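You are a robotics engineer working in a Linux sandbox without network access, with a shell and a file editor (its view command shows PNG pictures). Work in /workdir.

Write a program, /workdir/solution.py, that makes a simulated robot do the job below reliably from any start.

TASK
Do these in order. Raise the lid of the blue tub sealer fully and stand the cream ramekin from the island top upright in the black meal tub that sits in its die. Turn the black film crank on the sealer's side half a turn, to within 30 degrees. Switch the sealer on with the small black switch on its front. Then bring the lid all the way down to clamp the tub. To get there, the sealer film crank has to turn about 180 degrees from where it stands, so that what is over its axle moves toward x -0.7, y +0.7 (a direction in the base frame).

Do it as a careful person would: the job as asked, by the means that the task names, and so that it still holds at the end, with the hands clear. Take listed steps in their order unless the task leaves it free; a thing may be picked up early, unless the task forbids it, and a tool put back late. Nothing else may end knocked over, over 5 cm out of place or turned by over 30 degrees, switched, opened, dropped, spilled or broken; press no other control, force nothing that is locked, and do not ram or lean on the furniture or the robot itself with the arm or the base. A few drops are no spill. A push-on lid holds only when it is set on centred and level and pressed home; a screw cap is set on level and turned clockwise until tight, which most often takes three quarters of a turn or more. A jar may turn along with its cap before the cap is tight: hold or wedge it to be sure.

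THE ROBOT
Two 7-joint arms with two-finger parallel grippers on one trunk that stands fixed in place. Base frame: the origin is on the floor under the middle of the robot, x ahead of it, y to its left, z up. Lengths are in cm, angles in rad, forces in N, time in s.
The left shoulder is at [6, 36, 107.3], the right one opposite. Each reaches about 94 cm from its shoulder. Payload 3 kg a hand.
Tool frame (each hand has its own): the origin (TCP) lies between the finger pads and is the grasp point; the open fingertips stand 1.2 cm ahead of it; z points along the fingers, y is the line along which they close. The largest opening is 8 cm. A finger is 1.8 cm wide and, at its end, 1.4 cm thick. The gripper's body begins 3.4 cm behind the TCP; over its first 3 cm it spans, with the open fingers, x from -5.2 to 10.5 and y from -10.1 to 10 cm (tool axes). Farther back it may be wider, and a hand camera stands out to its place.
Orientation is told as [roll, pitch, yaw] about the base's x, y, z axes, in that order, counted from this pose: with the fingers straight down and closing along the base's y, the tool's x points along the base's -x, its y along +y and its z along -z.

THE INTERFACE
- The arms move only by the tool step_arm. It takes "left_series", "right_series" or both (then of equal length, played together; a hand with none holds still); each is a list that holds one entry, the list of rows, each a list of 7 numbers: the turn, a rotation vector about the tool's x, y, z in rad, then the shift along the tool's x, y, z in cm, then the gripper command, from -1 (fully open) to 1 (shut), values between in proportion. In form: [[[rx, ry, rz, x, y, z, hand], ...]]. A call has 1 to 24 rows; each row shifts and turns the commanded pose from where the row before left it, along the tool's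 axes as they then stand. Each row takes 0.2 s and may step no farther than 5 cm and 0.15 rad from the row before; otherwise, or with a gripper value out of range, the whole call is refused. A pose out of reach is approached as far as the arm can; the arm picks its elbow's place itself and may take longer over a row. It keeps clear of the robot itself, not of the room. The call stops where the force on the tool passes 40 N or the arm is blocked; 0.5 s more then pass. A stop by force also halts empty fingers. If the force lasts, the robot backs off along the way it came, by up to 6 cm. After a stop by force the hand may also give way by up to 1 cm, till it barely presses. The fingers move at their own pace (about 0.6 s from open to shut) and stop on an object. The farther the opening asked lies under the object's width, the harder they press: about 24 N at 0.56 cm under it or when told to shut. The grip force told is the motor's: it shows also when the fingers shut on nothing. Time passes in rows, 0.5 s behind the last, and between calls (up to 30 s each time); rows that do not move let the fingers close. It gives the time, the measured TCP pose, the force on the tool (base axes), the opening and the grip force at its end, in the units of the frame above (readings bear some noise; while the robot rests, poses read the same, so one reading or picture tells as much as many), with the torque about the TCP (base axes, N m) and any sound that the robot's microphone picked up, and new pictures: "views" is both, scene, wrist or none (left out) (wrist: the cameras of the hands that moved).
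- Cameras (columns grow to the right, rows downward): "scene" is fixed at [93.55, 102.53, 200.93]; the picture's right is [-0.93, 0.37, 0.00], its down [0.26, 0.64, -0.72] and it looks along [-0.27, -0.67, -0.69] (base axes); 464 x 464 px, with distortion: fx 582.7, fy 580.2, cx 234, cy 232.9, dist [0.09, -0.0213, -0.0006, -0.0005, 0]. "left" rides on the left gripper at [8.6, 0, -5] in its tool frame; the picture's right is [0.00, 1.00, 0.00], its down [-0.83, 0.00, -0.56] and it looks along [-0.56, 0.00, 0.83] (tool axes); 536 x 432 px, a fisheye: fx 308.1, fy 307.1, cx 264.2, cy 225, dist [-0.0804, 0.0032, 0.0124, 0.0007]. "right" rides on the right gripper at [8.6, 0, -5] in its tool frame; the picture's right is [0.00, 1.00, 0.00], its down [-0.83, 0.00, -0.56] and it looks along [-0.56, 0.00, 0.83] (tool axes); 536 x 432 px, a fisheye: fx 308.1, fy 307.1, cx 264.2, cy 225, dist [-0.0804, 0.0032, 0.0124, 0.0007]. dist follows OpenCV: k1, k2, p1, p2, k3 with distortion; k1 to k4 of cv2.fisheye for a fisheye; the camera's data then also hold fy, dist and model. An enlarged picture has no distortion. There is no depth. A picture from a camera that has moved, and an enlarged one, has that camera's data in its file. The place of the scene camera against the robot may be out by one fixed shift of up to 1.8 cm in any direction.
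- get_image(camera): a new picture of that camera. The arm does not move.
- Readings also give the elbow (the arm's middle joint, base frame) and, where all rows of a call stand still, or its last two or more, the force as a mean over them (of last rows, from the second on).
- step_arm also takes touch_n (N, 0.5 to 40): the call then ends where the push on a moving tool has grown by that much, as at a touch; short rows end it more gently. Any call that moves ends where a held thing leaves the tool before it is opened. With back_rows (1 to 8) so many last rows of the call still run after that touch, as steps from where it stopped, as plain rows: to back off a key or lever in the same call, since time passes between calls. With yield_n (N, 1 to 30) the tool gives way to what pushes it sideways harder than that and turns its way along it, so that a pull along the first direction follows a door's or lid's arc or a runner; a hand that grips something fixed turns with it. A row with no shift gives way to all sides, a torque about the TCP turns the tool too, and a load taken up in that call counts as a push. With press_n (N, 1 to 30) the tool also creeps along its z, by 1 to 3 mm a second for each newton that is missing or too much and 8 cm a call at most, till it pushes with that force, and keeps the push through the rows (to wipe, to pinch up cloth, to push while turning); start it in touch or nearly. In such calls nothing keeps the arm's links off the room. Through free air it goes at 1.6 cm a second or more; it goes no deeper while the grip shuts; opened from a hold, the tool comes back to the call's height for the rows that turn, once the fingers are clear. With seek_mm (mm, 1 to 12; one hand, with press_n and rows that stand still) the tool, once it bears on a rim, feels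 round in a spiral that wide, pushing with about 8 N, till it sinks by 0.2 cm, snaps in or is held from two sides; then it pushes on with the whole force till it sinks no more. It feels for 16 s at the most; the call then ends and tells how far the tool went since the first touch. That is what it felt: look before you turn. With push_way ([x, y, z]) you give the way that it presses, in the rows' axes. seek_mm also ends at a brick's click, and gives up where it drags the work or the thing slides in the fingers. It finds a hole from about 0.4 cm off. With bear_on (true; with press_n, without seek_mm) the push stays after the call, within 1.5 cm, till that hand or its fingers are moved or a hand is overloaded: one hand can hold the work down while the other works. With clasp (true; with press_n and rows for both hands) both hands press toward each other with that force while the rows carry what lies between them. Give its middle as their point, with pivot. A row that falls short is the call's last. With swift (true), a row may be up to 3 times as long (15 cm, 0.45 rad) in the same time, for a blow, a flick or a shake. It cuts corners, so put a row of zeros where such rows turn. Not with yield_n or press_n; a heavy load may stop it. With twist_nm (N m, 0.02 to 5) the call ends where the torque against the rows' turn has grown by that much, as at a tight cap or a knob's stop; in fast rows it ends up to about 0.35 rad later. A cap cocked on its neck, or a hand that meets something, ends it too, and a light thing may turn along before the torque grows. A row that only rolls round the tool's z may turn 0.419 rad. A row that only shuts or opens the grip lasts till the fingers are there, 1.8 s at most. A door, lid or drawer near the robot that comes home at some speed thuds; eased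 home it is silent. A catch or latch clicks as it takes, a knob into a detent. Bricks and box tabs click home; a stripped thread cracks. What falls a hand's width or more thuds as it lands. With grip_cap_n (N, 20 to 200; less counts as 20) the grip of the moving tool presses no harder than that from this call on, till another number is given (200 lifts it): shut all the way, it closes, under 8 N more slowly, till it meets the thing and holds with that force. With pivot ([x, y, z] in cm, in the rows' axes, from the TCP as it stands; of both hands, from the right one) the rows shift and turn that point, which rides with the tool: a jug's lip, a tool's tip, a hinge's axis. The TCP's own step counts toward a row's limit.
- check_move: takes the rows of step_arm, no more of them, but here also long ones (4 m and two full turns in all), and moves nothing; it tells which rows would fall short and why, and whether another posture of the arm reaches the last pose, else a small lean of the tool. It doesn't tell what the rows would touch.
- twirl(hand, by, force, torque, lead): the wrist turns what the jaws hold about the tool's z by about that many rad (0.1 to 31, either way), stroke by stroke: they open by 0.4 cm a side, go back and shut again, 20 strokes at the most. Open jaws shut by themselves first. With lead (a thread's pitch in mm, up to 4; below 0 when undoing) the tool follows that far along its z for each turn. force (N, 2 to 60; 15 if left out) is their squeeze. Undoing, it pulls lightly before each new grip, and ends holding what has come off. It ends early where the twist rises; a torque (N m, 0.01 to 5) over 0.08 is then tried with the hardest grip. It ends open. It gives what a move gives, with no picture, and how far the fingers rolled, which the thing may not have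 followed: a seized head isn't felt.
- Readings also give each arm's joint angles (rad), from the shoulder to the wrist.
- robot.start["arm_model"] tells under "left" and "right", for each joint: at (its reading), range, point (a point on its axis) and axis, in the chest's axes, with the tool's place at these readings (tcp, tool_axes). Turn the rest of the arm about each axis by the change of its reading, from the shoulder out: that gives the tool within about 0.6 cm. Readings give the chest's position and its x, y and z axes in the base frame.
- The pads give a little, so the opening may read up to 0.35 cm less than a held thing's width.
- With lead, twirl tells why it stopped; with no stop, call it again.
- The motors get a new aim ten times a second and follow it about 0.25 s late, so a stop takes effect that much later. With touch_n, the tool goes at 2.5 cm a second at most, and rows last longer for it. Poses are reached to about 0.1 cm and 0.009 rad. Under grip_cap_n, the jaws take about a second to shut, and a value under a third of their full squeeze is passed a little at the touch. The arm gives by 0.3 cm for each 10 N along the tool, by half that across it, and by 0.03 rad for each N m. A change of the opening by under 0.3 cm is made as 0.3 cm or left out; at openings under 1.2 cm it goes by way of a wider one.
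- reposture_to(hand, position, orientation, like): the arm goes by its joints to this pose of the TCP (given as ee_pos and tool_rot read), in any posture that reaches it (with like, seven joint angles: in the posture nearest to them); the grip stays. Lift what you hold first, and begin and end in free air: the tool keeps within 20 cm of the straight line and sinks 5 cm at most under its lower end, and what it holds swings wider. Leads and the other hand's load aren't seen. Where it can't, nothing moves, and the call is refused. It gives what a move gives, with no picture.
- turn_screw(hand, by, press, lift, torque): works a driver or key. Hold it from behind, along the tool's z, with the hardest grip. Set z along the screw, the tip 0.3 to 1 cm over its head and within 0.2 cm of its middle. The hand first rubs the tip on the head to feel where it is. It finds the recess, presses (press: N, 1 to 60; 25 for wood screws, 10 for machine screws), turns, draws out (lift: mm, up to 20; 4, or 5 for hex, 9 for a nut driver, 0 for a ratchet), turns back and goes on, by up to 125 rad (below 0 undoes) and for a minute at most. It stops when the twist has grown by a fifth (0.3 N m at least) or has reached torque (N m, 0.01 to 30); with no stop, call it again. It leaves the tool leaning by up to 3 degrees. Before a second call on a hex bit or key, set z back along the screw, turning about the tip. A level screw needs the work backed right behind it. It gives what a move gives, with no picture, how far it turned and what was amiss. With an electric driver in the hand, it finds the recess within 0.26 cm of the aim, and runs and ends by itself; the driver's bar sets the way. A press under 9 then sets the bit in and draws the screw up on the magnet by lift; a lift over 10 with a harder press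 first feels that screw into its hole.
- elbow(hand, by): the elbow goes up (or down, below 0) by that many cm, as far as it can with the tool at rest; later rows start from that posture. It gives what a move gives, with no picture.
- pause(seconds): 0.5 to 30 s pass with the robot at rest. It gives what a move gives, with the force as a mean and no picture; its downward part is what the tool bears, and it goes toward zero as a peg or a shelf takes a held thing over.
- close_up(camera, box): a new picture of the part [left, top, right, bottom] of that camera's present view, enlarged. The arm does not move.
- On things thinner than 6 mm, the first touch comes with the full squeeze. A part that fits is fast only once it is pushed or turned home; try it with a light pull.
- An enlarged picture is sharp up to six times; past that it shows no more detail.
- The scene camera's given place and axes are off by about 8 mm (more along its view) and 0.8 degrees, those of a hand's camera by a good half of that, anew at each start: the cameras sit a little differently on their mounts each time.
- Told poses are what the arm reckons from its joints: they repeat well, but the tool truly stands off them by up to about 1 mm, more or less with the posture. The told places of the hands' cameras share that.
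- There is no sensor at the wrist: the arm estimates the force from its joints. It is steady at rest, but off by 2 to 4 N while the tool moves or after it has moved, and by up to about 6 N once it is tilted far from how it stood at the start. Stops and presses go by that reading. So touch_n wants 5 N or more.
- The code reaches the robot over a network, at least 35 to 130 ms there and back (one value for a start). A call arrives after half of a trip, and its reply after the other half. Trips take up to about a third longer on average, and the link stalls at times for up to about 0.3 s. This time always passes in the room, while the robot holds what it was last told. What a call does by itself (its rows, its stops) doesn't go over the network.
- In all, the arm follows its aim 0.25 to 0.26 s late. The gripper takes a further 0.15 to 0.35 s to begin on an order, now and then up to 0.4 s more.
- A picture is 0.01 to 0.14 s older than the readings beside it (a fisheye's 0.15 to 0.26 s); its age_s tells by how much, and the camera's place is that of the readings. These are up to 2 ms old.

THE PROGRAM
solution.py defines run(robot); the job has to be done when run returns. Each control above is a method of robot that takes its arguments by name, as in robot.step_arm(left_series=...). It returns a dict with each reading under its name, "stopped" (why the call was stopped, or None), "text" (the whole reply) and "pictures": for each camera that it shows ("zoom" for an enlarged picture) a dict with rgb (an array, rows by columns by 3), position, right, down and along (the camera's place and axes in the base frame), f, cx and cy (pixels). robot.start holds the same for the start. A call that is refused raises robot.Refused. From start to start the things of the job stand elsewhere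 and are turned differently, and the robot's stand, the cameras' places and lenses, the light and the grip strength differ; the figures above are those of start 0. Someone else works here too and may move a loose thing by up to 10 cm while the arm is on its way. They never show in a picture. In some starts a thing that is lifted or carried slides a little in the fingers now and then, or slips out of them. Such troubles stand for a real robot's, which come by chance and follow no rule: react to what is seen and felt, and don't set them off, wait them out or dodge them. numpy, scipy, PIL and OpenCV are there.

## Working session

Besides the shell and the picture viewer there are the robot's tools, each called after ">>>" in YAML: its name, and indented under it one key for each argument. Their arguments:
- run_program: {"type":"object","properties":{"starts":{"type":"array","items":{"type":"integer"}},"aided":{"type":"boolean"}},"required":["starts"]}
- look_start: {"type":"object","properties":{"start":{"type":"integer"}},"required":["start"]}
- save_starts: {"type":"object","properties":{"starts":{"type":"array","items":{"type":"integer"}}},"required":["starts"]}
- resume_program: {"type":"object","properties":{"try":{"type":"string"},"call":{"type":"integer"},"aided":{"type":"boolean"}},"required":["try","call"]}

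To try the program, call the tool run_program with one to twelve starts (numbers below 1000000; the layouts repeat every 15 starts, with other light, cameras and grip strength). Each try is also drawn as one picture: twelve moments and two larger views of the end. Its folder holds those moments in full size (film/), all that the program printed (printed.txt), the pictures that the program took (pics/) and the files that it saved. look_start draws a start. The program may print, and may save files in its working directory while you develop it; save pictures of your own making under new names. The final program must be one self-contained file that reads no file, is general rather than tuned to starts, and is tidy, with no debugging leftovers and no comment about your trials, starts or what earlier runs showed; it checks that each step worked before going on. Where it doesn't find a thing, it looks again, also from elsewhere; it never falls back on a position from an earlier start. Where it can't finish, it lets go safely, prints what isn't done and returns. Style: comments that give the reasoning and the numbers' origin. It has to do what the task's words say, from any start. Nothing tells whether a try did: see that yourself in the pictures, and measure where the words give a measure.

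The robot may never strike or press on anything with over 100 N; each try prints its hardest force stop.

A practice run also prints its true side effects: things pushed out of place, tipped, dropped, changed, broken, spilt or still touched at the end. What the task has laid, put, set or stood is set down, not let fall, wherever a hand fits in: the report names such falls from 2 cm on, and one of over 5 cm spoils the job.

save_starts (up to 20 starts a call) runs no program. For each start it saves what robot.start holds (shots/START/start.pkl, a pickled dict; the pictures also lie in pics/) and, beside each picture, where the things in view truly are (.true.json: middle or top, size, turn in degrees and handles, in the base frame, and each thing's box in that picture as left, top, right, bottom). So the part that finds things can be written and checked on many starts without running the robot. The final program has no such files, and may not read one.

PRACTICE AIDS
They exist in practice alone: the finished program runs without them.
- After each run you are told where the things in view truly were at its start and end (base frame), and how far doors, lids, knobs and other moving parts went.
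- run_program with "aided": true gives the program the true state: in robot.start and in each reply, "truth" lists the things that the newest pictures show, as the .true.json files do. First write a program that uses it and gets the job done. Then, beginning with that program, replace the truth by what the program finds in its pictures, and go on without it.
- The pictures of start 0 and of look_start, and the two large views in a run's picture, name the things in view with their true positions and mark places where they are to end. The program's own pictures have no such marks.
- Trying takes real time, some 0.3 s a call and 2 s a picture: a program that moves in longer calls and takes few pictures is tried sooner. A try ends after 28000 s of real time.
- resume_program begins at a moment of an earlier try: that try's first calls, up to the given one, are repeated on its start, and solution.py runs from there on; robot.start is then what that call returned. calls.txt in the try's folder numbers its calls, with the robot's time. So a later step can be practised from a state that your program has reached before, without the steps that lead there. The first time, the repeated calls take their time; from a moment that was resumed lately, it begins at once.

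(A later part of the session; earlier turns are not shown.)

View /workdir/pics/m_scene.png

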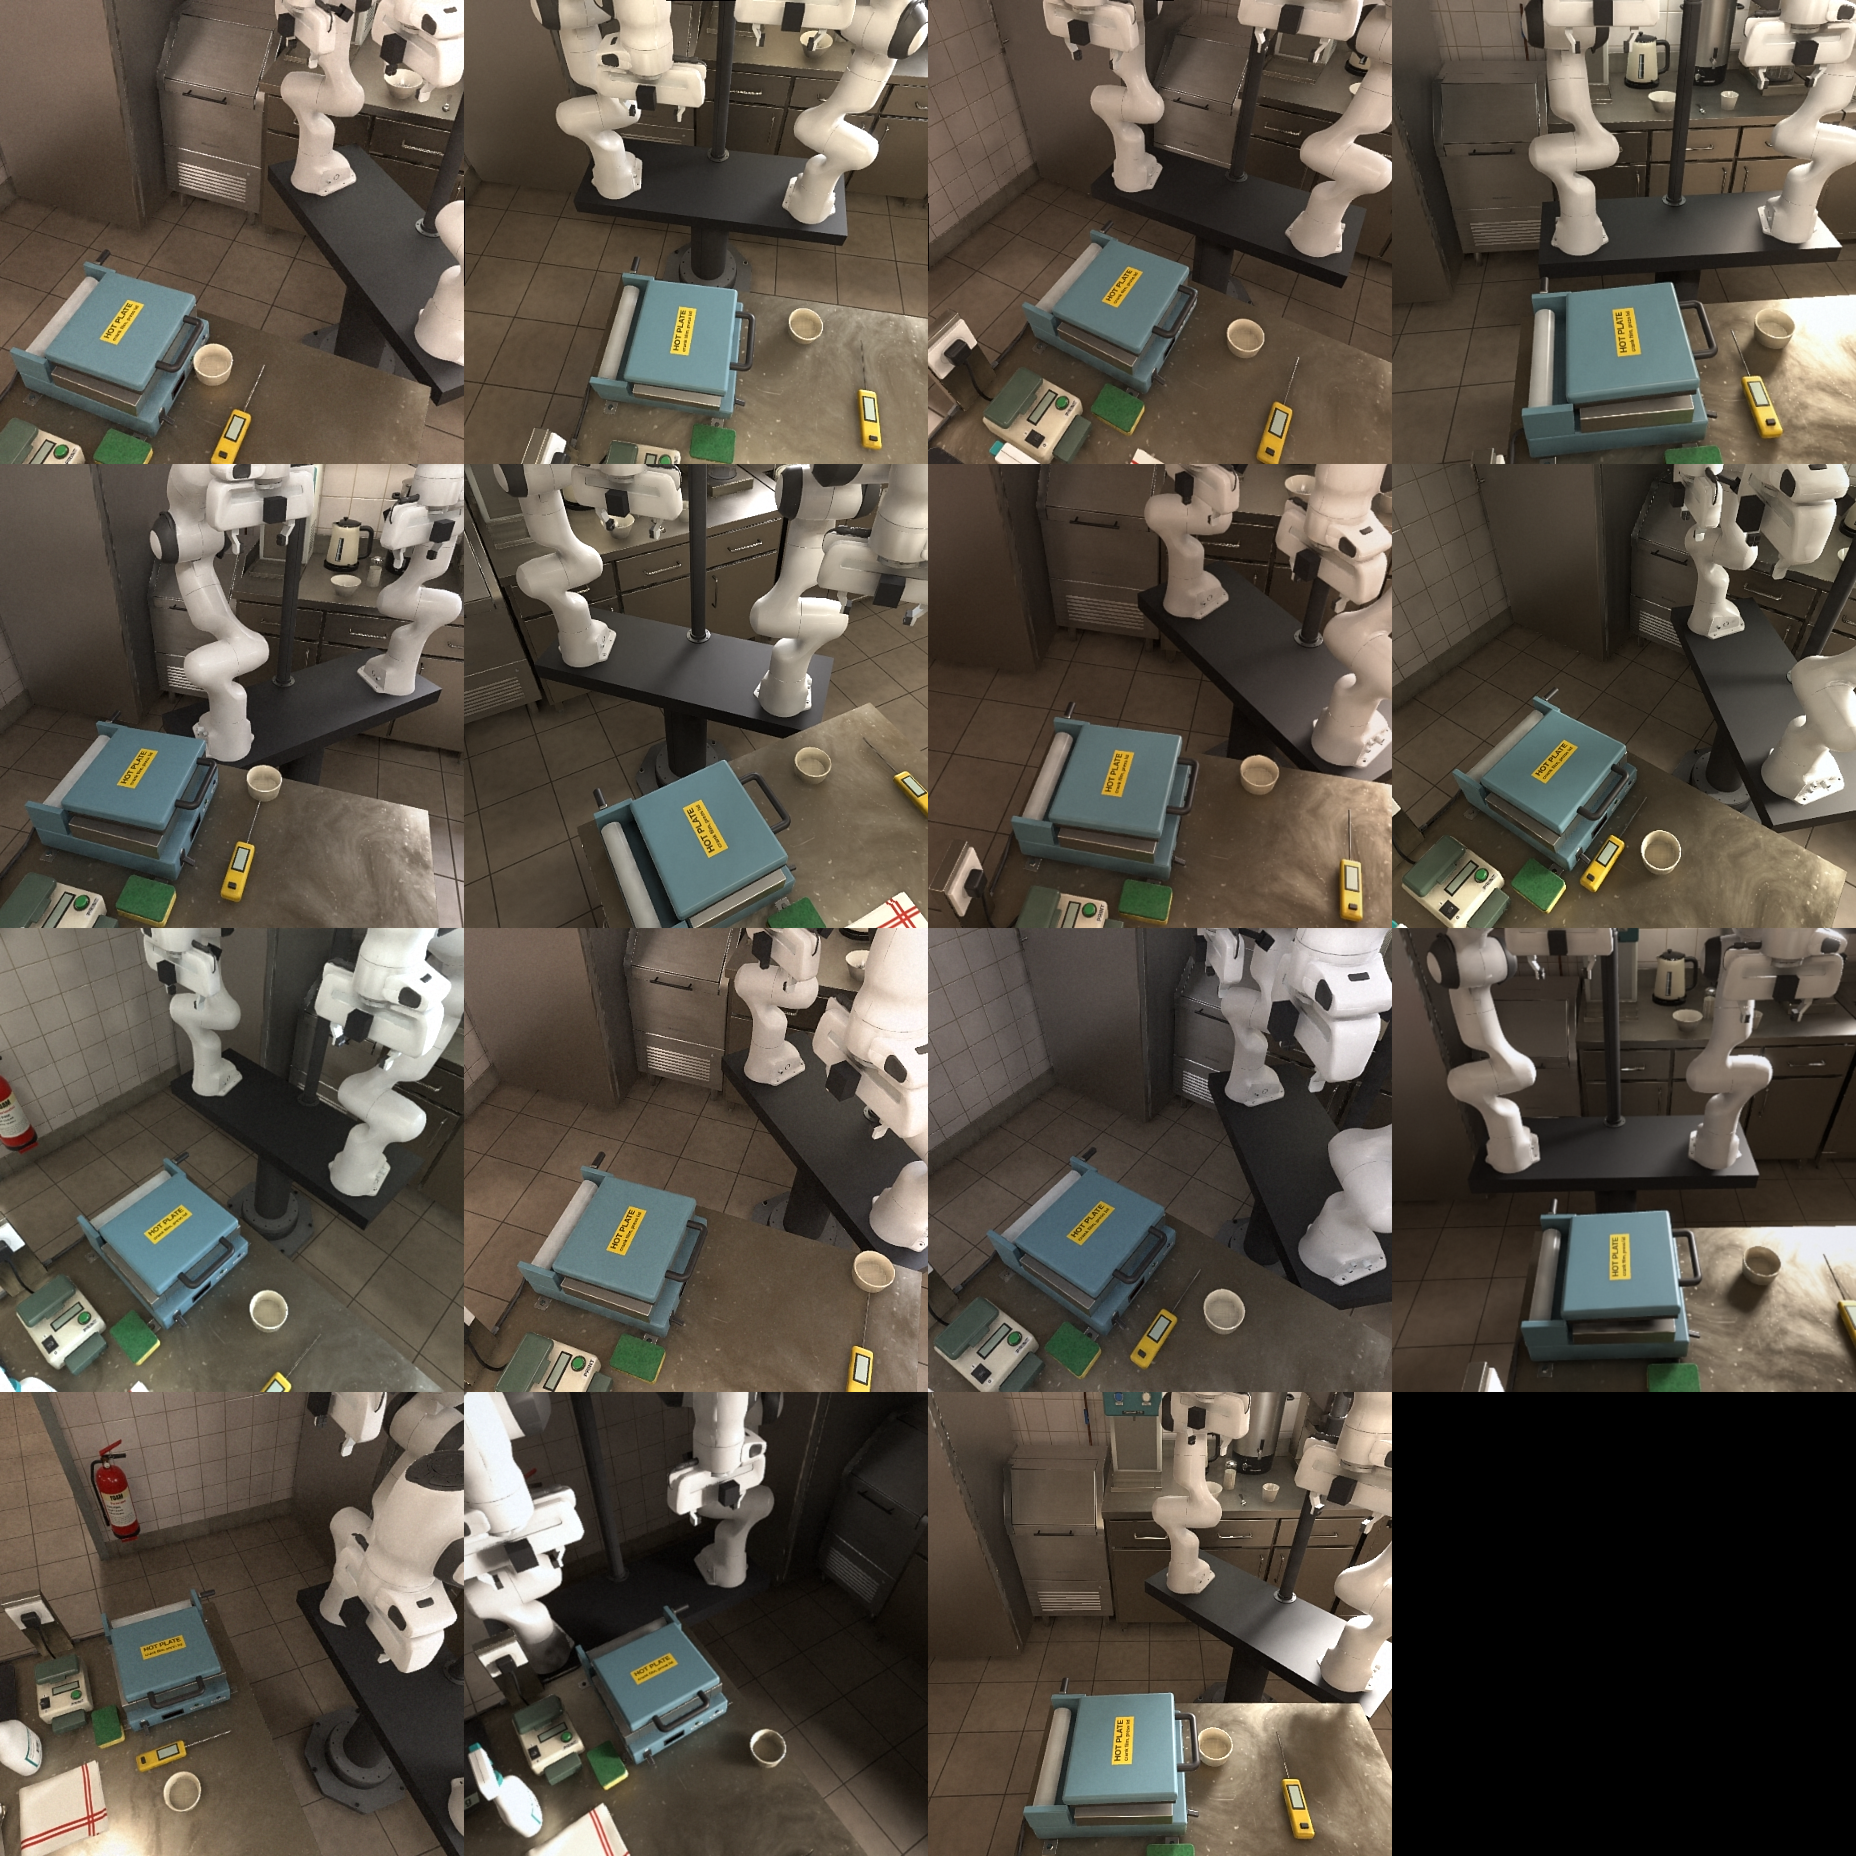

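View /workdir/pics/m_left.png

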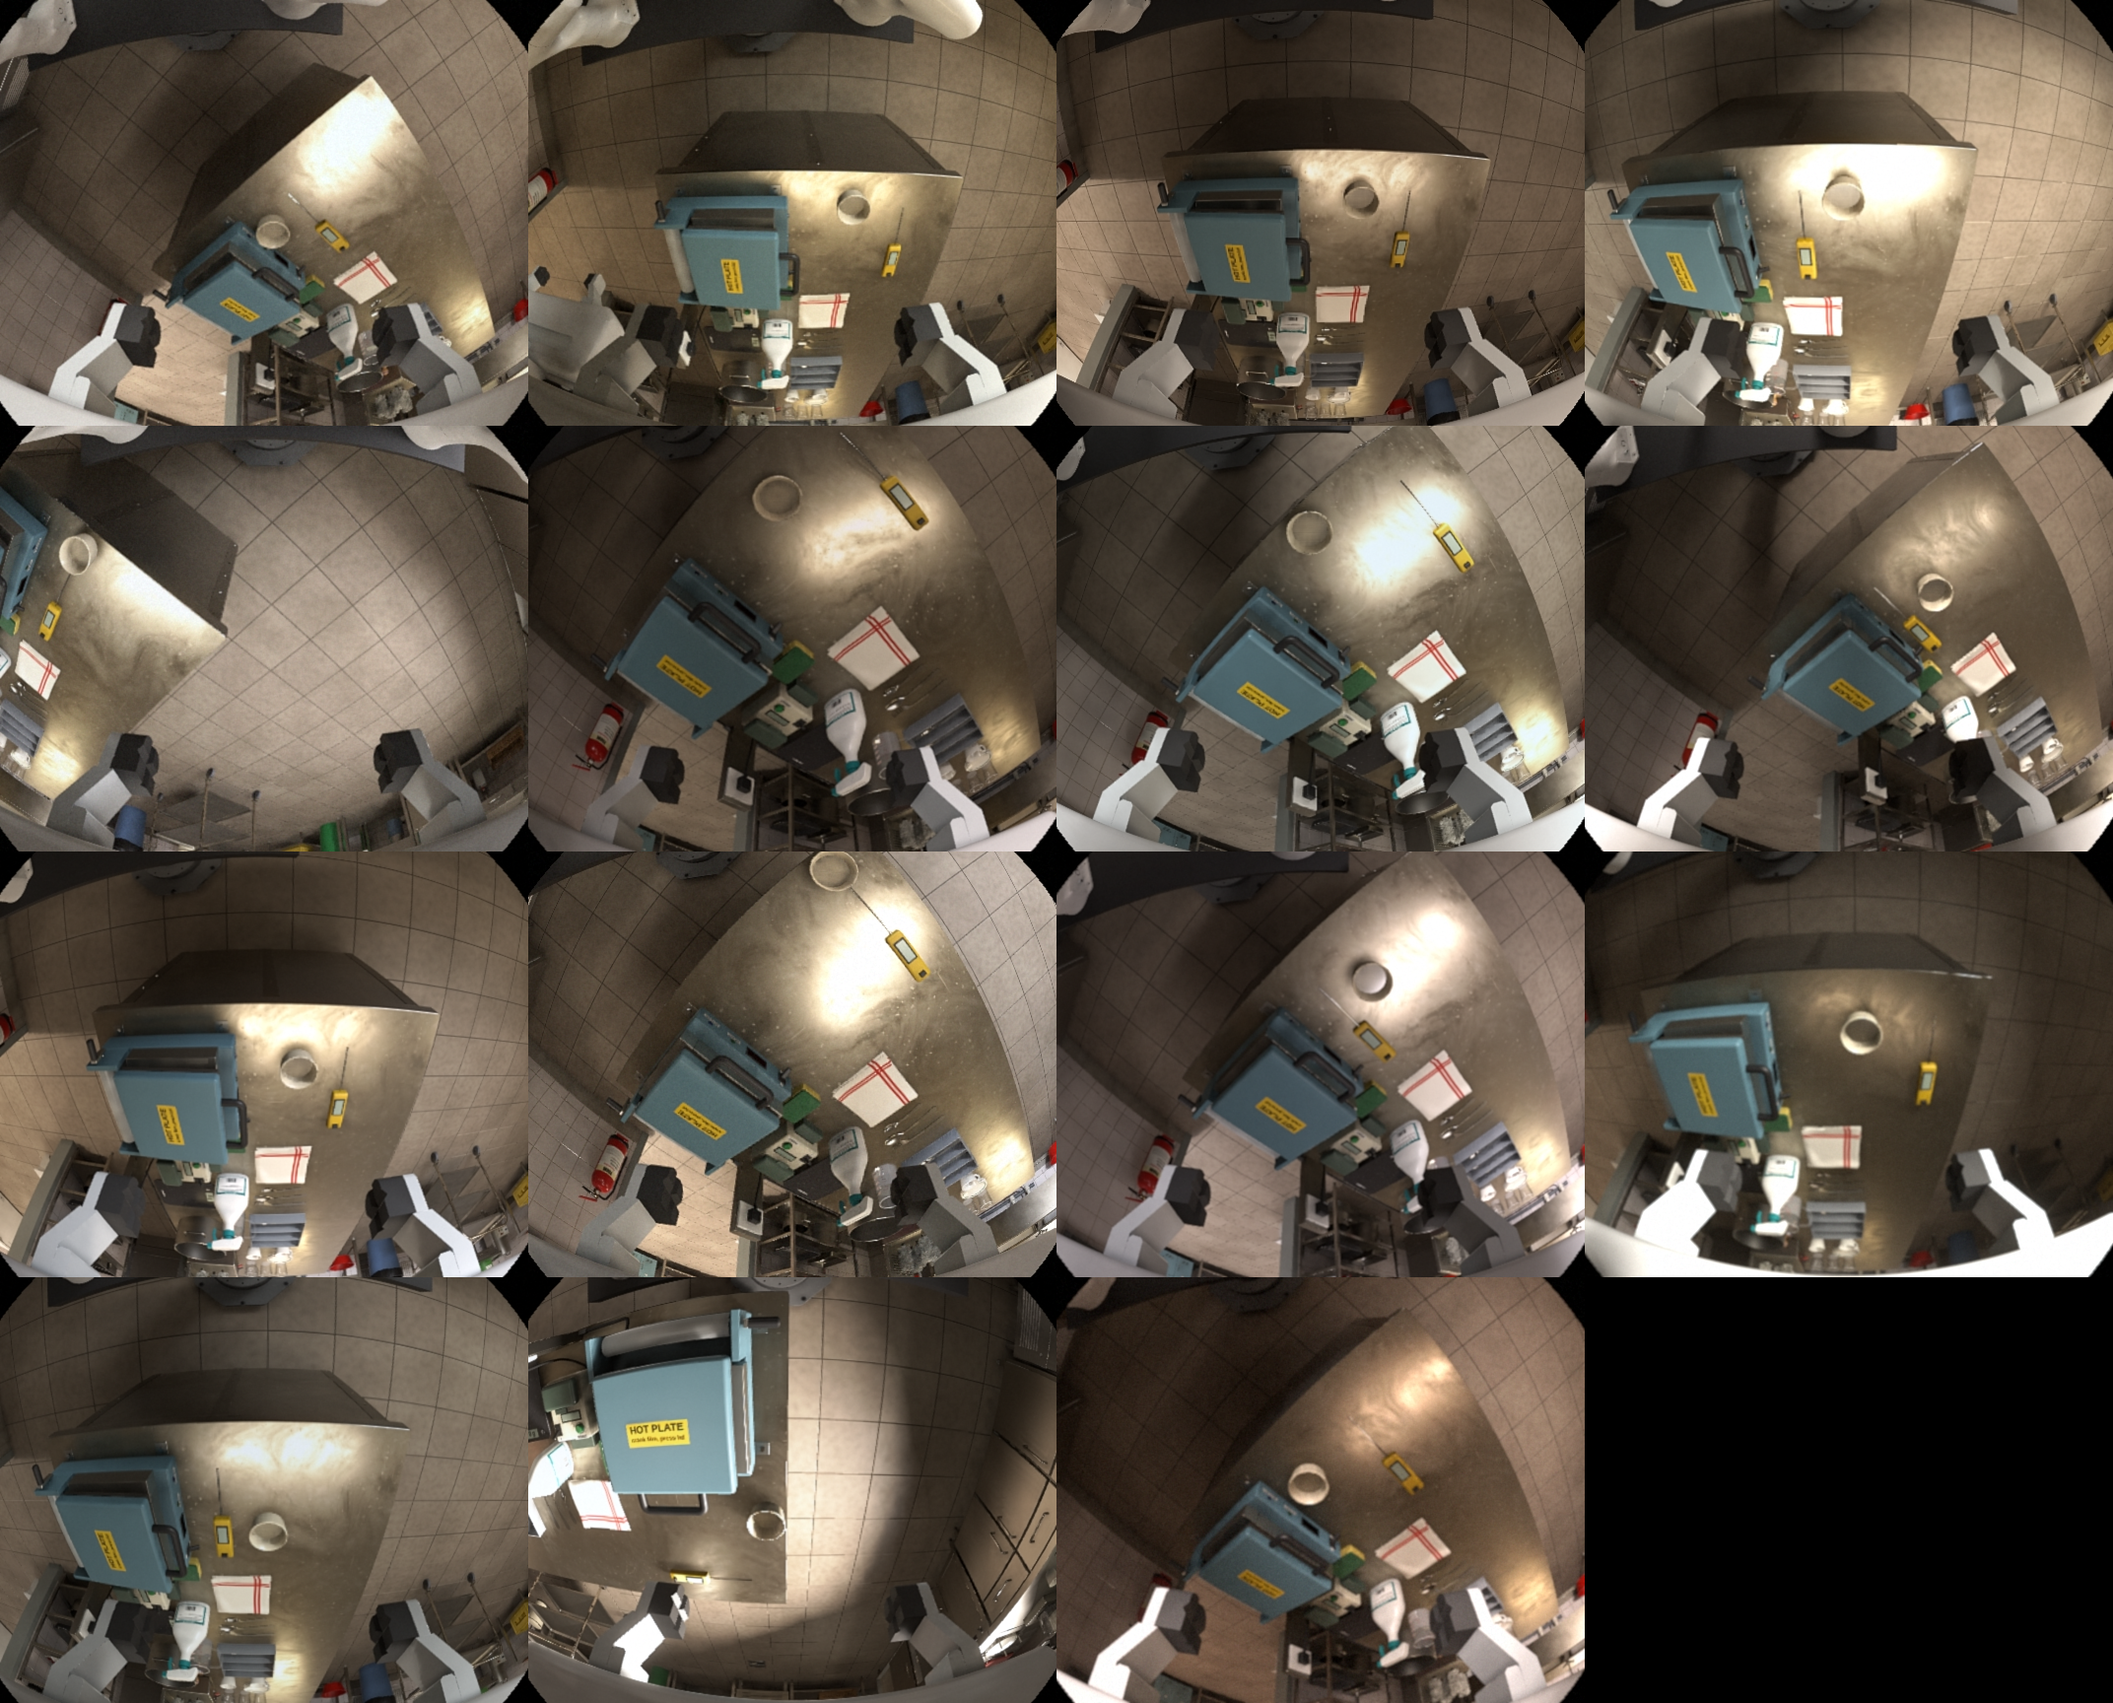

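View /workdir/pics/m_right.png

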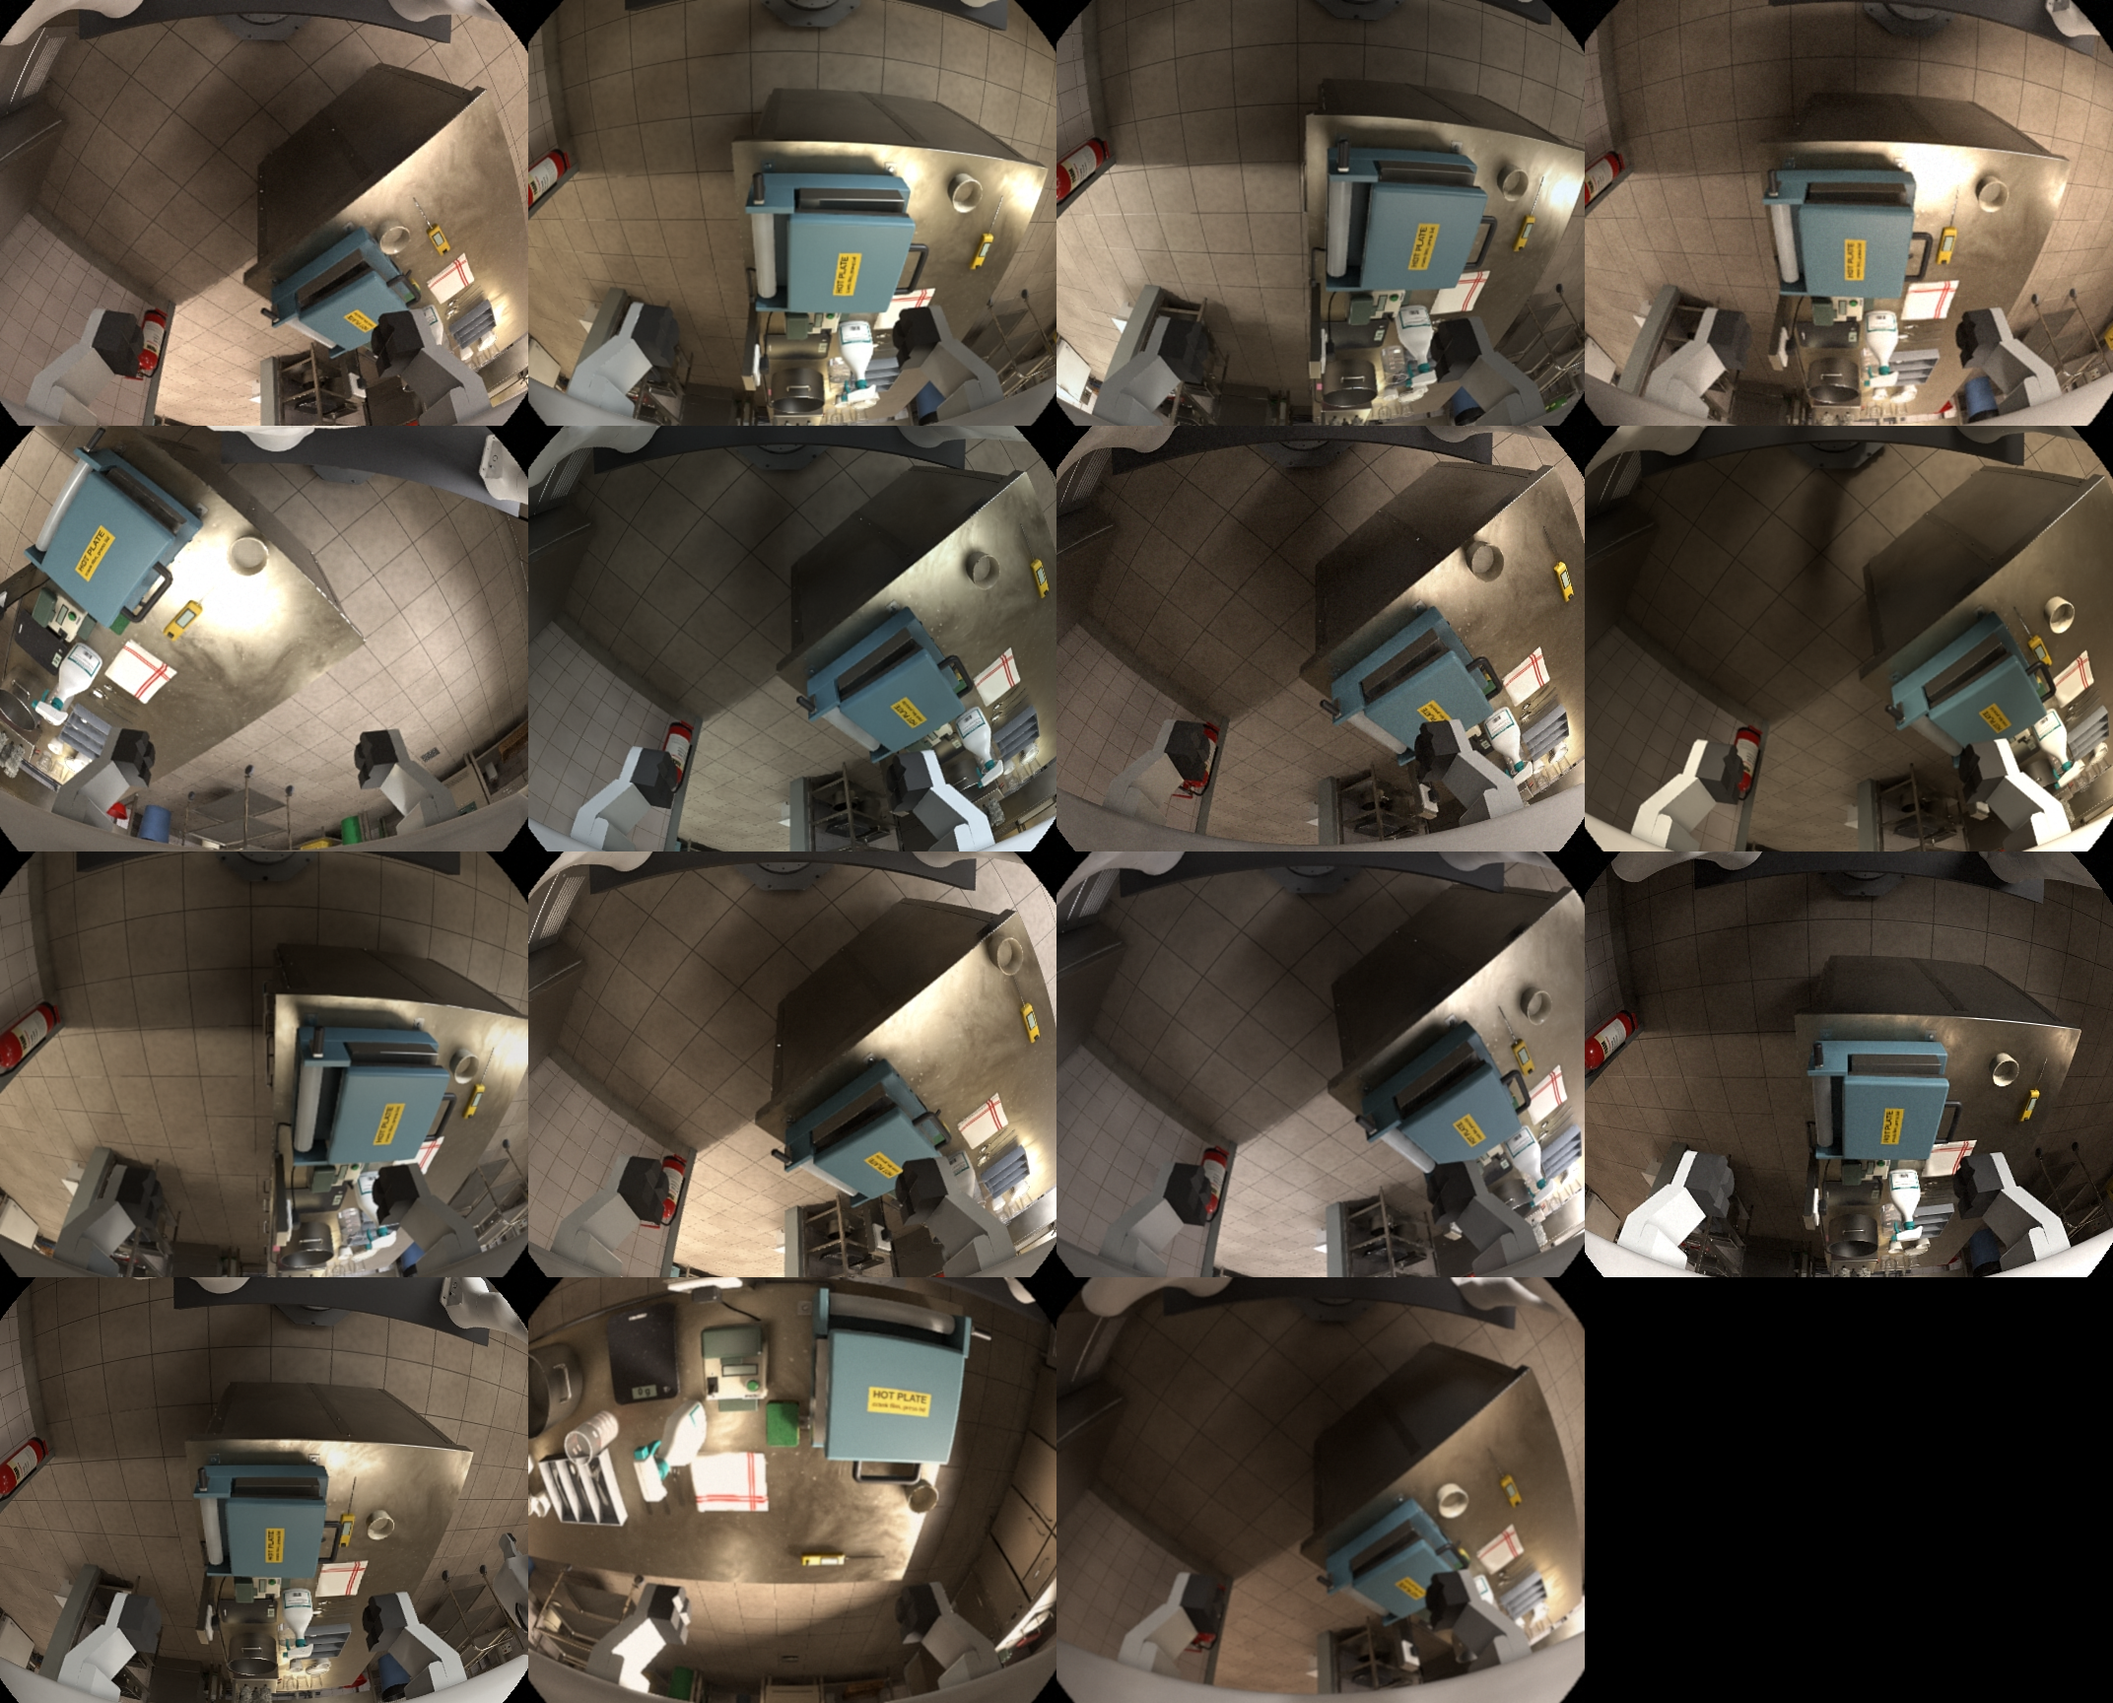

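```bash
mkdir -p /workdir/dev; cd /workdir; cat > dev/xlib.py <<'E'
import numpy as np, pickle, cv2, time
from scipy.spatial.transform import Rotation as Rot
R0=np.diag([-1.,1,-1])
def rot_of(rpy): return Rot.from_euler('xyz',rpy).as_matrix()@R0
def rpy_of(R): return Rot.from_matrix(R@R0).as_euler('xyz')
def rv(v): return Rot.from_rotvec(v).as_matrix()
def unit(v): v=np.asarray(v,float); return v/np.linalg.norm(v)
def frame(z,y):
    z=unit(z); y=np.asarray(y,float); y=unit(y-z*(y@z)); return np.c_[np.cross(y,z),y,z]
def framex(z,x):
    z=unit(z); x=np.asarray(x,float); x=unit(x-z*(x@z)); return np.c_[x,np.cross(z,x),z]
class X:
    def __init__(s,robot):
        s.r=robot; s.st=dict(robot.start); s.grip={'left':-1,'right':-1}; s.n=0; s.truth={}
        s.up(robot.start)
    def up(s,rep):
        s.st.update(rep)
        for t in rep.get('truth',[]) or []:
            if isinstance(t,dict): s.truth[t['name']]=t
        return rep
    def pose(s,h): return np.array(s.st[h+'_ee_pos']),rot_of(s.st[h+'_tool_rot'])
    def rows(s,h,wps,grip=None,lin=4.,ang=0.12):
        p,R=s.pose(h); out=[]
        g=s.grip[h] if grip is None else grip
        for q,Q in wps:
            w=Rot.from_matrix(R.T@Q).as_rotvec(); d=q-p
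            n=max(1,int(np.ceil(max(np.linalg.norm(d)/lin,np.linalg.norm(w)/ang)-1e-6)))
            for i in range(n):
                out.append([*(w/n),*(R.T@d/n),g]); R=R@rv(w/n)
            p,R=q,Q
        return [[float(a) for a in r] for r in out]
    def move(s,h,wps,grip=None,lin=4.,ang=0.12,views='none',**k):
        if grip is not None: s.grip[h]=grip
        rows=s.rows(h,wps,grip,lin,ang)
        for i in range(0,len(rows),24):
            rep=s.up(s.r.step_arm(**{h+'_series':[rows[i:i+24]]},views=views,**k))
            if rep['stopped']: print('STOPPED',rep['stopped']); break
        p,R=s.pose(h)
        print(h,'t',rep['t'],'err',np.round(p-wps[-1][0],2),np.round(np.linalg.norm(Rot.from_matrix(R.T@wps[-1][1]).as_rotvec()),3),'F',rep[h+'_ft_force'],'w',rep[h+'_grip_width'],'q',rep[h+'_joint angles'], rep.get('sound',''))
        return rep
    def hand(s,h,g,n=1,**k):
        s.grip[h]=g
        rep=s.up(s.r.step_arm(**{h+'_series':[[[0,0,0,0,0,0,g]]*n]},views='none',**k)); print('grip',rep[h+'_grip_width'],rep[h+'_grip_force'],rep[h+'_ft_force'],rep['stopped']); return rep
    def pic(s,cam,name,box=None):
        rep=s.r.get_image(camera=cam) if box is None else s.r.close_up(camera=cam,box=box)
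        s.up(rep); p=list(rep['pictures'].values())[0]
        pickle.dump(p,open(name+'.pkl','wb')); return p
def sealer_from_truth(t):
    u=np.array(t['axis'],float); u=unit(u); v=np.cross([0,0,1],u)
    o=np.array(t['pivot'])+9.2*v; o[2]-=13.5
    return o,np.c_[u,v,[0,0,1]]
def project(pic,P):
    P=np.asarray(P,float); d=P-pic['position']
    x,y,z=d@pic['right'],d@pic['down'],d@pic['along']
    fy=pic.get('fy',pic['f']); k=pic.get('dist'); m=pic.get('model')
    if m=='fisheye':
        r=np.hypot(x,y)+1e-12; t=np.arctan2(r,z); t2=t*t
        td=t*(1+t2*(k[0]+t2*(k[1]+t2*(k[2]+t2*k[3])))); a,b=x*td/r,y*td/r
    else:
        a,b=x/z,y/z
        if k is not None:
            r2=a*a+b*b; c=1+r2*(k[0]+r2*(k[1]+r2*k[4]))
            a,b=a*c+2*k[2]*a*b+k[3]*(r2+2*a*a), b*c+k[2]*(r2+2*b*b)+2*k[3]*a*b
    return np.stack([pic['cx']+pic['f']*a,pic['cy']+fy*b],-1)
E
cat > dev/e1.py <<'E'
def run(robot):
    import os; print(os.getcwd())
    x=X(robot); print(robot.start.get('truth'))
    o,S=sealer_from_truth(x.truth['sealer lid']); W=lambda *p:o+S@np.array(p,float); D=lambda *p:S@np.array(p,float)
    def zoom(cam,name,P,half):
        p=x.pic(cam,name+'_w'); c=project(p,P)
        b=[int(c[0]-half),int(c[1]-half),int(c[0]+half),int(c[1]+half)]
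        z=x.pic(cam,name,b); print(name,b,{k:(v if k!='rgb' else v.shape) for k,v in z.items()})
    # front view with the left hand
    R=framex(D(0,-1,-1),D(0,-1,1))
    R=framex(D(0,-1,-1.5),D(0,1,-1))
    rep=x.move('left',[(W(0,42,30),R)]); print(rep['text'])
    zoom('left','front',W(0,15,7),130)
    R=framex(D(0.7,0,-1),D(-1,0,0))
    x.move('right',[(W(-32,-8,28),R)])
    zoom('right','side',W(-14,-2,7),150)
    R=framex(D(0.56,0,-0.83)*0+D(-0.3,0,-1),D(-1,0,0))
    x.move('right',[(W(-10,0,45),framex(D(0,0,-1),D(-1,0,0)))])
    zoom('right','top',W(0,0,15),150)
    print(robot.check_move(right_series=[[[0,0,0,-60,0,0,-1]]]))
    zoom('scene','scene',W(0,0,10),110)
E
cat dev/xlib.py dev/e1.py > solution.py
```

```text
(no output)
```

>>> run_program:
  starts: [1]
  aided: true

```text
start 1: the program crashed; ended at 6 s after 6 calls; force stops 0; side effects: none; picture: runs/002_start1/film.png
truly, at the start (base frame, cm): sealer lid middle [71.0, 2.4, 101.6], turned to 3.0 degrees (shut 0.0, open 85.0); ramekin middle [59.7, 31.3, 90.0], turned 3.0 degrees; sealer film crank middle [70.0, -13.7, 97.2], turned to -0.0 degrees (shut 0.0, open 360.0); tub sealer power switch middle [81.0, 16.4, 90.9], turned to -0.0 degrees (shut 0.0, open 50.0)
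truly, at the end (base frame, cm): sealer lid middle [71.0, 2.4, 101.6], turned to 3.0 degrees (shut 0.0, open 85.0); ramekin middle [59.7, 31.3, 90.0], turned 3.0 degrees; meal tub middle [71.0, 3.0, 96.7], turned 0.0 degrees; sealer film crank middle [70.0, -13.7, 97.2], turned to -0.0 degrees (shut 0.0, open 360.0); tub sealer power switch middle [81.0, 16.4, 90.9], turned to -0.0 degrees (shut 0.0, open 50.0); thermometer switch middle [83.3, 45.8, 90.7], slid to 0.0 (shut 0.0, open 1.2); probe thermometer middle [72.8, 45.8, 89.1], turned 180.0 degrees
truly, parts that move: sealer lid turns from 0 (shut) to 85 (open) degrees: 3 at the start, 3 to 3 on the way, 3 at the end; sealer film crank turns from 0 (shut) to 360 (open) degrees: -0 at the start, -0 to -0 on the way, -0 at the end; tub sealer power switch turns from 0 (shut) to 50 (open) degrees: -0 at the start, -0 to -0 on the way, -0 at the end; thermometer switch slides from 0 (shut) to 12 (open) mm: 0 at the start, 0 to 0 on the way, 0 at the end
 97.0], 'now': -0.0, 'shut_open': [0.0, 360.0]}, {'name': 'tub sealer power switch', 'centre': [81.0, 16.4, 90.9], 'handles': [[81.0, 17.2, 90.6]], 'moves': 'turns', 'axis': [1.0, 0.0, 0.0], 'pivot': [81.0, 15.0, 91.6], 'now': -0.0, 'shut_open': [0.0, 50.0]}]
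left t 3.6 err [-0.04  0.07  0.02] 0.004 F [-0.8, 2.4, -0.3] w 8.0 q [0.326, 0.517, -0.85, 1.281, 0.909, 1.778, -2.011] 
t: 3.6
left_ee_pos: [70.96, 42.07, 118.02]
left_tool_rot: [-0.002, -0.592, -1.57]
left_ft_force: [-0.8, 2.4, -0.3]
left_ft_torque: [-0.2, -0.03, 0.1]
left_grip_width: 8.0
left_grip_force: 0.0
left_joint angles: [0.326, 0.517, -0.85, 1.281, 0.909, 1.778, -2.011]
left_elbow: [27.2, 35.31, 132.09]
right_ee_pos: [40.03, -8.89, 138.05]
right_tool_rot: [0.0, 0.0, 0.0]
right_ft_force: [1.0, -1.0, -1.7]
right_ft_torque: [0.12, -0.06, 0.07]
right_grip_width: 8.0
right_grip_force: 0.0
right_joint angles: [0.459, -0.251, 0.168, 1.532, 0.044, 1.859, 0.634]
right_elbow: [5.4, -34.81, 139.9]
left joints allow a turn about the tool's z of: [1.571, -4.189]
chest position: [-0.01, -0.04, 107.31]
chest axes: [[1.0, 0.0, 0.0003], [0.0, 1.0, 0.0003], [-0.0003, -0.0003, 1.0]]
front [134, 45, 394, 305] {'position': array([ 71.03,  52.14, 117.24]), 'right': array([ 1.    ,  0.0027, -0.0032]), 'down': array([ 0.0039, -0.3718,  0.9283]), 'along': array([ 0.0012, -0.9283, -0.3718]), 'f': 488.3, 'cx': 268.3, 'cy': 382.9, 'age_s': 0.177, 'rgb': (536, 536, 3)}
right t 5.8 err [0.04 0.08 0.02] 0.005 F [2.4, -1.0, -1.2] w 8.0 q [0.396, -0.675, 0.382, 2.602, -0.251, 0.733, 0.899] 
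Traceback (most recent call last):
  File "solution.py", line 80, in run
    zoom('right','side',W(-14,-2,7),150)
    ~~~~^^^^^^^^^^^^^^^^^^^^^^^^^^^^^^^^
  File "solution.py", line 72, in zoom
    z=x.pic(cam,name,b); print(name,b,{k:(v if k!='rgb' else v.shape) for k,v in z.items()})
  File "solution.py", line 45, in pic
    rep=s.r.get_image(camera=cam) if box is None else s.r.close_up(camera=cam,box=box)
                                                      ~~~~~~~~~~~~^^^^^^^^^^^^^^^^^^^^
Refused: -3 is not a number from 0 to 432
```

```bash
cd /workdir; ls -R runs/002_start1; cat runs/002_start1/calls.txt; cat runs/002_start1/pics/*left.true.json | head -c 2500
```

```text
runs/002_start1:
calls.txt
film
film.png
front.pkl
front_w.pkl
pics
printed.txt
side_w.pkl
solution.py

runs/002_start1/film:
00_0s.png
01_0s.png
02_0s.png
03_6s.png
04_6s.png
05_6s.png
06_6s.png
07_6s.png
08_6s.png
09_6s.png
10_6s.png
11_6s.png

runs/002_start1/pics:
000_left.json
000_left.png
000_right.json
000_right.png
000_scene.json
000_scene.png
002_left.json
002_left.png
003_zoom.json
003_zoom.png
006_right.json
006_right.png
1 3.6 s step_arm
2 3.7 s get_image
3 3.8 s close_up
4 5.8 s step_arm
5 5.8 s get_imagecat: 'runs/002_start1/pics/*left.true.json': No such file or directory
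```

View /workdir/runs/002_start1/pics/003_zoom.png

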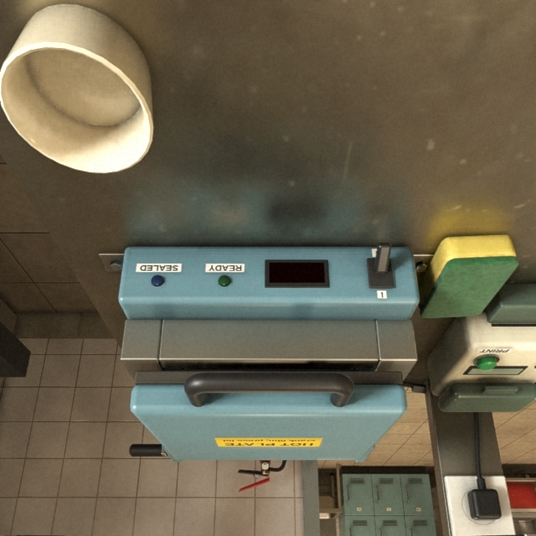

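View /workdir/runs/002_start1/pics/006_right.png

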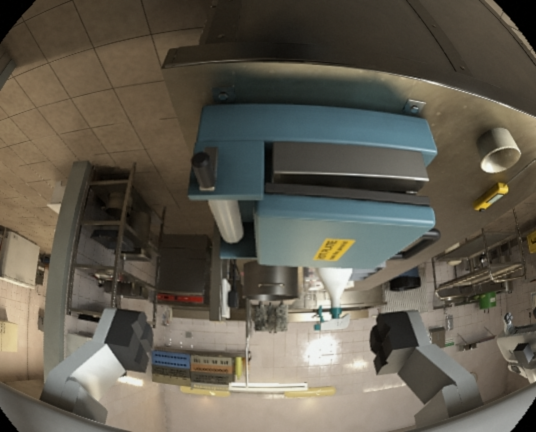

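```bash
cd /workdir; cat > dev/kin.py <<'E'
SIGN={'left':np.array([-1,1,-1,-1,-1,-1,-1.]),'right':np.array([1,1,1,-1,1,-1,1.])}
OFF=np.array([0,0,0,0,0,np.pi,np.pi])
LIM=np.array([[-2.86234, 2.86234], [-1.72788, 1.72788], [-2.86234, 2.86234], [0.10472, 3.03687], [-2.86234, 2.86234], [-0.57596, 3.12414], [-3.64774, 2.07694]])
SH={'left':np.array([6,36,107.3]),'right':np.array([6,-36,107.3])}
DH=[(0,0,0),(0,0,-1),(0,31.6,1),(8.25,0,1),(-8.25,38.4,-1),(0,0,1),(8.8,20.7,1)]
def fk(h,q):
    q=np.asarray(q,float); c=q*SIGN[h]+OFF; sh=q.shape[:-1]
    x,y,z=[np.broadcast_to(e,sh+(3,)) for e in np.eye(3)]; p=np.broadcast_to(SH[h],sh+(3,)); P=[];F=[]
    for i,(a,d,al) in enumerate(DH):
        if al: y,z=al*z,-al*y
        p=p+a*x+d*z
        co,si=np.cos(c[...,i:i+1]),np.sin(c[...,i:i+1])
        x,y=co*x+si*y,co*y-si*x
        P.append(p);F.append(np.stack([x,y,z],-1))
    return np.stack(P,-2),np.stack(F,-3)
def dot(a,b): return (a*b).sum(-1)
def ik(h,p,R,q7):
    "p(...,3) R(...,3,3) q7(...) -> (...,4,7), nan if none"
    c7=(q7*SIGN[h][6]+OFF[6])[...,None]
    z7=R[...,2]; x6=R[...,0]*np.cos(c7)-R[...,1]*np.sin(c7); y6=-z7+0*x6
    d=SH[h]-(p-20.7*z7-8.8*x6); L=np.linalg.norm(d,axis=-1); d=d/L[...,None]
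    b1,b2=np.hypot(31.6,8.25),np.hypot(38.4,8.25); d1,d2=np.arctan2(8.25,31.6),np.arctan2(8.25,38.4)
    out=[]
    with np.errstate(invalid='ignore'):
        g=np.arccos((L*L+b2*b2-b1*b1)/(2*L*b2))+d2
        c4=-(np.pi-np.arccos((b1*b1+b2*b2-L*L)/(2*b1*b2))+d1+d2)
        A,B=-dot(x6,d),-dot(y6,d); sp=np.arccos(np.cos(g)/np.hypot(A,B))
        for s in(1,-1):
            c6=np.arctan2(A,B)+s*sp; S6,C6=np.sin(c6)[...,None],np.cos(c6)[...,None]
            z5=S6*x6+C6*y6; x5=C6*x6-S6*y6
            x4=d-dot(d,z5)[...,None]*z5; x4/=np.linalg.norm(x4,axis=-1,keepdims=True)
            c5=np.arctan2(-dot(x5,np.cross(x4,z5)),dot(x5,x4))
            S4,C4=np.sin(c4)[...,None],np.cos(c4)[...,None]
            z3=S4*x4+C4*z5; x3=C4*x4-S4*z5
            for t in(1,-1):
                c2=t*np.arccos(z3[...,2]); c1=np.arctan2(t*z3[...,1],t*z3[...,0])
                x2=np.stack([np.cos(c2)*np.cos(c1),np.cos(c2)*np.sin(c1),-np.sin(c2)],-1); z2=np.stack([-np.sin(c1),np.cos(c1),0*c1],-1)
                c3=np.arctan2(dot(x3,z2),dot(x3,x2))
                out.append(np.stack([c1,c2,c3,c4,c5,c6,c7[...,0]+0*c1],-1))
    q=(np.stack(out,-2)-OFF)*SIGN[h]; m=LIM.mean(1)
    return (q-m+np.pi)%(2*np.pi)-np.pi+m
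def margin(q): return np.nan_to_num(np.minimum(q-LIM[:,0],LIM[:,1]-q).min(-1),nan=-9)
E
cat dev/xlib.py dev/kin.py > dev/xk.py; cd dev; python3 -c "
from xk import *
for s in range(0,15,3):
  d=pickle.load(open(f'../shots/{s}/start.pkl','rb'))
  for h in SH:
    q=np.array(d[h+'_joint angles']);P,F=fk(h,q)
    print(np.round(P[-1]-d[h+'_ee_pos'],2),np.round(Rot.from_matrix(F[-1].T@rot_of(d[h+'_tool_rot'])).as_rotvec(),3),np.round(P[3]-d[h+'_elbow'],2), np.nanmin(np.abs(ik(h,P[-1],F[-1],q[6])-q).max(-1)))
P,F=fk('left',[0.326, 0.517, -0.85, 1.281, 0.909, 1.778, -2.011]);print(P[-1],rpy_of(F[-1]))
"
```

```text
[ 0.   -0.02  0.01] [-0.     0.001  0.   ] [-0.01 -0.05  0.04] 4.440892098500626e-16
[ 0.   -0.03  0.01] [-0.    -0.    -0.001] [ 0.04 -0.   -0.06] 1.7208456881689926e-15
[-0.02 -0.01 -0.01] [ 0.    -0.001 -0.001] [ 0.02 -0.06 -0.04] 1.5543122344752192e-15
[-0.01  0.06 -0.  ] [0.001 0.001 0.001] [-0.05 -0.01  0.04] 4.718447854656915e-16
[-0.03  0.05  0.04] [0.    0.002 0.   ] [-0.01 -0.01  0.01] 6.661338147750939e-16
[ 0.07 -0.05 -0.11] [-0.003 -0.001 -0.002] [0.06 0.04 0.04] 1.7763568394002505e-15
[-0.03 -0.   -0.01] [-0.001 -0.001 -0.   ] [ 0.01 -0.04 -0.04] 1.1657341758564144e-15
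[ 0.03 -0.03  0.01] [ 0.    -0.    -0.001] [ 0.05 -0.01 -0.04] 1.5543122344752192e-15
[0.04 0.02 0.  ] [-0.001  0.     0.001] [0.03 0.05 0.01] 1.6653345369377348e-15
[-0.01 -0.03 -0.  ] [-0.001 -0.    -0.003] [ 0.03 -0.02 -0.05] 2.6645352591003757e-15
[ 71.00937232  42.13244009 117.94971051] [-0.00380294 -0.59073706 -1.56890292]
```

```bash
cd /workdir; cat > dev/e2.py <<'E'
def best_q(h,p,R,like=None):
    q7=np.linspace(*LIM[6],60); q=ik(h,p,R,q7).reshape(-1,7); m=margin(q)
    c=-np.minimum(m,.5)*3+(0 if like is None else np.nan_to_num(np.linalg.norm(q-like,axis=1),nan=99))
    c[m<0.05]=1e9
    return q[np.argmin(c)]
def run(robot):
    x=X(robot)
    o,S=sealer_from_truth(x.truth['sealer lid']); W=lambda *p:o+S@np.array(p,float); D=lambda *p:S@np.array(p,float)
    def zoom(cam,name,P,half):
        p=x.pic(cam,name+'_w'); c=project(p,P); H,Wd=p['rgb'].shape[:2]
        c=np.clip(c,half,[Wd-half,H-half])
        b=[int(c[0]-half),int(c[1]-half),int(c[0]+half),int(c[1]+half)]
        z=x.pic(cam,name,b)
    x.move('right',[(W(-36,-8,22),framex(D(0.2,0,-1),D(-1,0,0)))])
    zoom('right','side',W(-14,-2,7),150)
    zoom('right','crank',W(-16,-13,10),60)
    x.move('right',[(W(-14,-5,42),framex(D(-0.3,0,-1),D(-1,0,0)))])
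    zoom('right','top',W(0,0,15),190)
    x.move('right',[(W(-35,-25,45),framex(D(0,0,-1),D(-1,0,0)))])
    al,be=np.radians([20,25])
    def G(th,back=0):
        Rl=rv(D(1,0,0)*np.radians(th)); R3=rv(D(1,0,0)*np.radians(3))
        hp=R3.T@D(0,26.1,1.6)
        R=Rl@rv(D(1,0,0)*al)@framex(D(np.sin(be),-np.cos(be),0),D(-1,0,0))
        return W(0,-9.2,13.5)+Rl@hp-back*R[:,2],R
    p,R=G(3,10); q=best_q('left',p,R,np.array(x.st['left_joint angles'])); print(q)
    rep=x.up(robot.reposture_to(hand='left',position=list(p+[0,0,8]),orientation=list(rpy_of(R)),like=list(q))); print(rep['text'])
    x.move('left',[G(3,10)],grip=-0.2)
    zoom('left','handle',W(0,17,15),150)
    x.move('left',[G(3,0)],lin=2)
    x.hand('left',1)
    zoom('scene','grasp',W(0,10,15),110)
    for th in range(11,92,8):
        rep=x.move('left',[G(th-4),G(th)],yield_n=10)
        print(th,rep['left_ft_torque'],[t['now'] for t in x.up(robot.get_image(camera='scene'))['truth'] if t['name']=='sealer lid'], [l for l in rep['text'].split('\n') if not l.startswith(('left_','right_','chest','t:'))])
        if rep['stopped']: break
    x.hand('left',-0.2)
    p,R=x.pose('left'); x.move('left',[(p-8*R[:,2],R)])
    x.move('left',[(W(-5,20,45),framex(D(0,0,-1),D(-1,1,0))),(W(-3,14,32),framex(D(0,0,-1),D(-0.2,1,0)))])
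    zoom('left','tub',W(0,3,9),170)
    zoom('scene','open',W(0,0,20),120)
E
cat dev/xk.py dev/e2.py > solution.py
```

```text
(no output)
```

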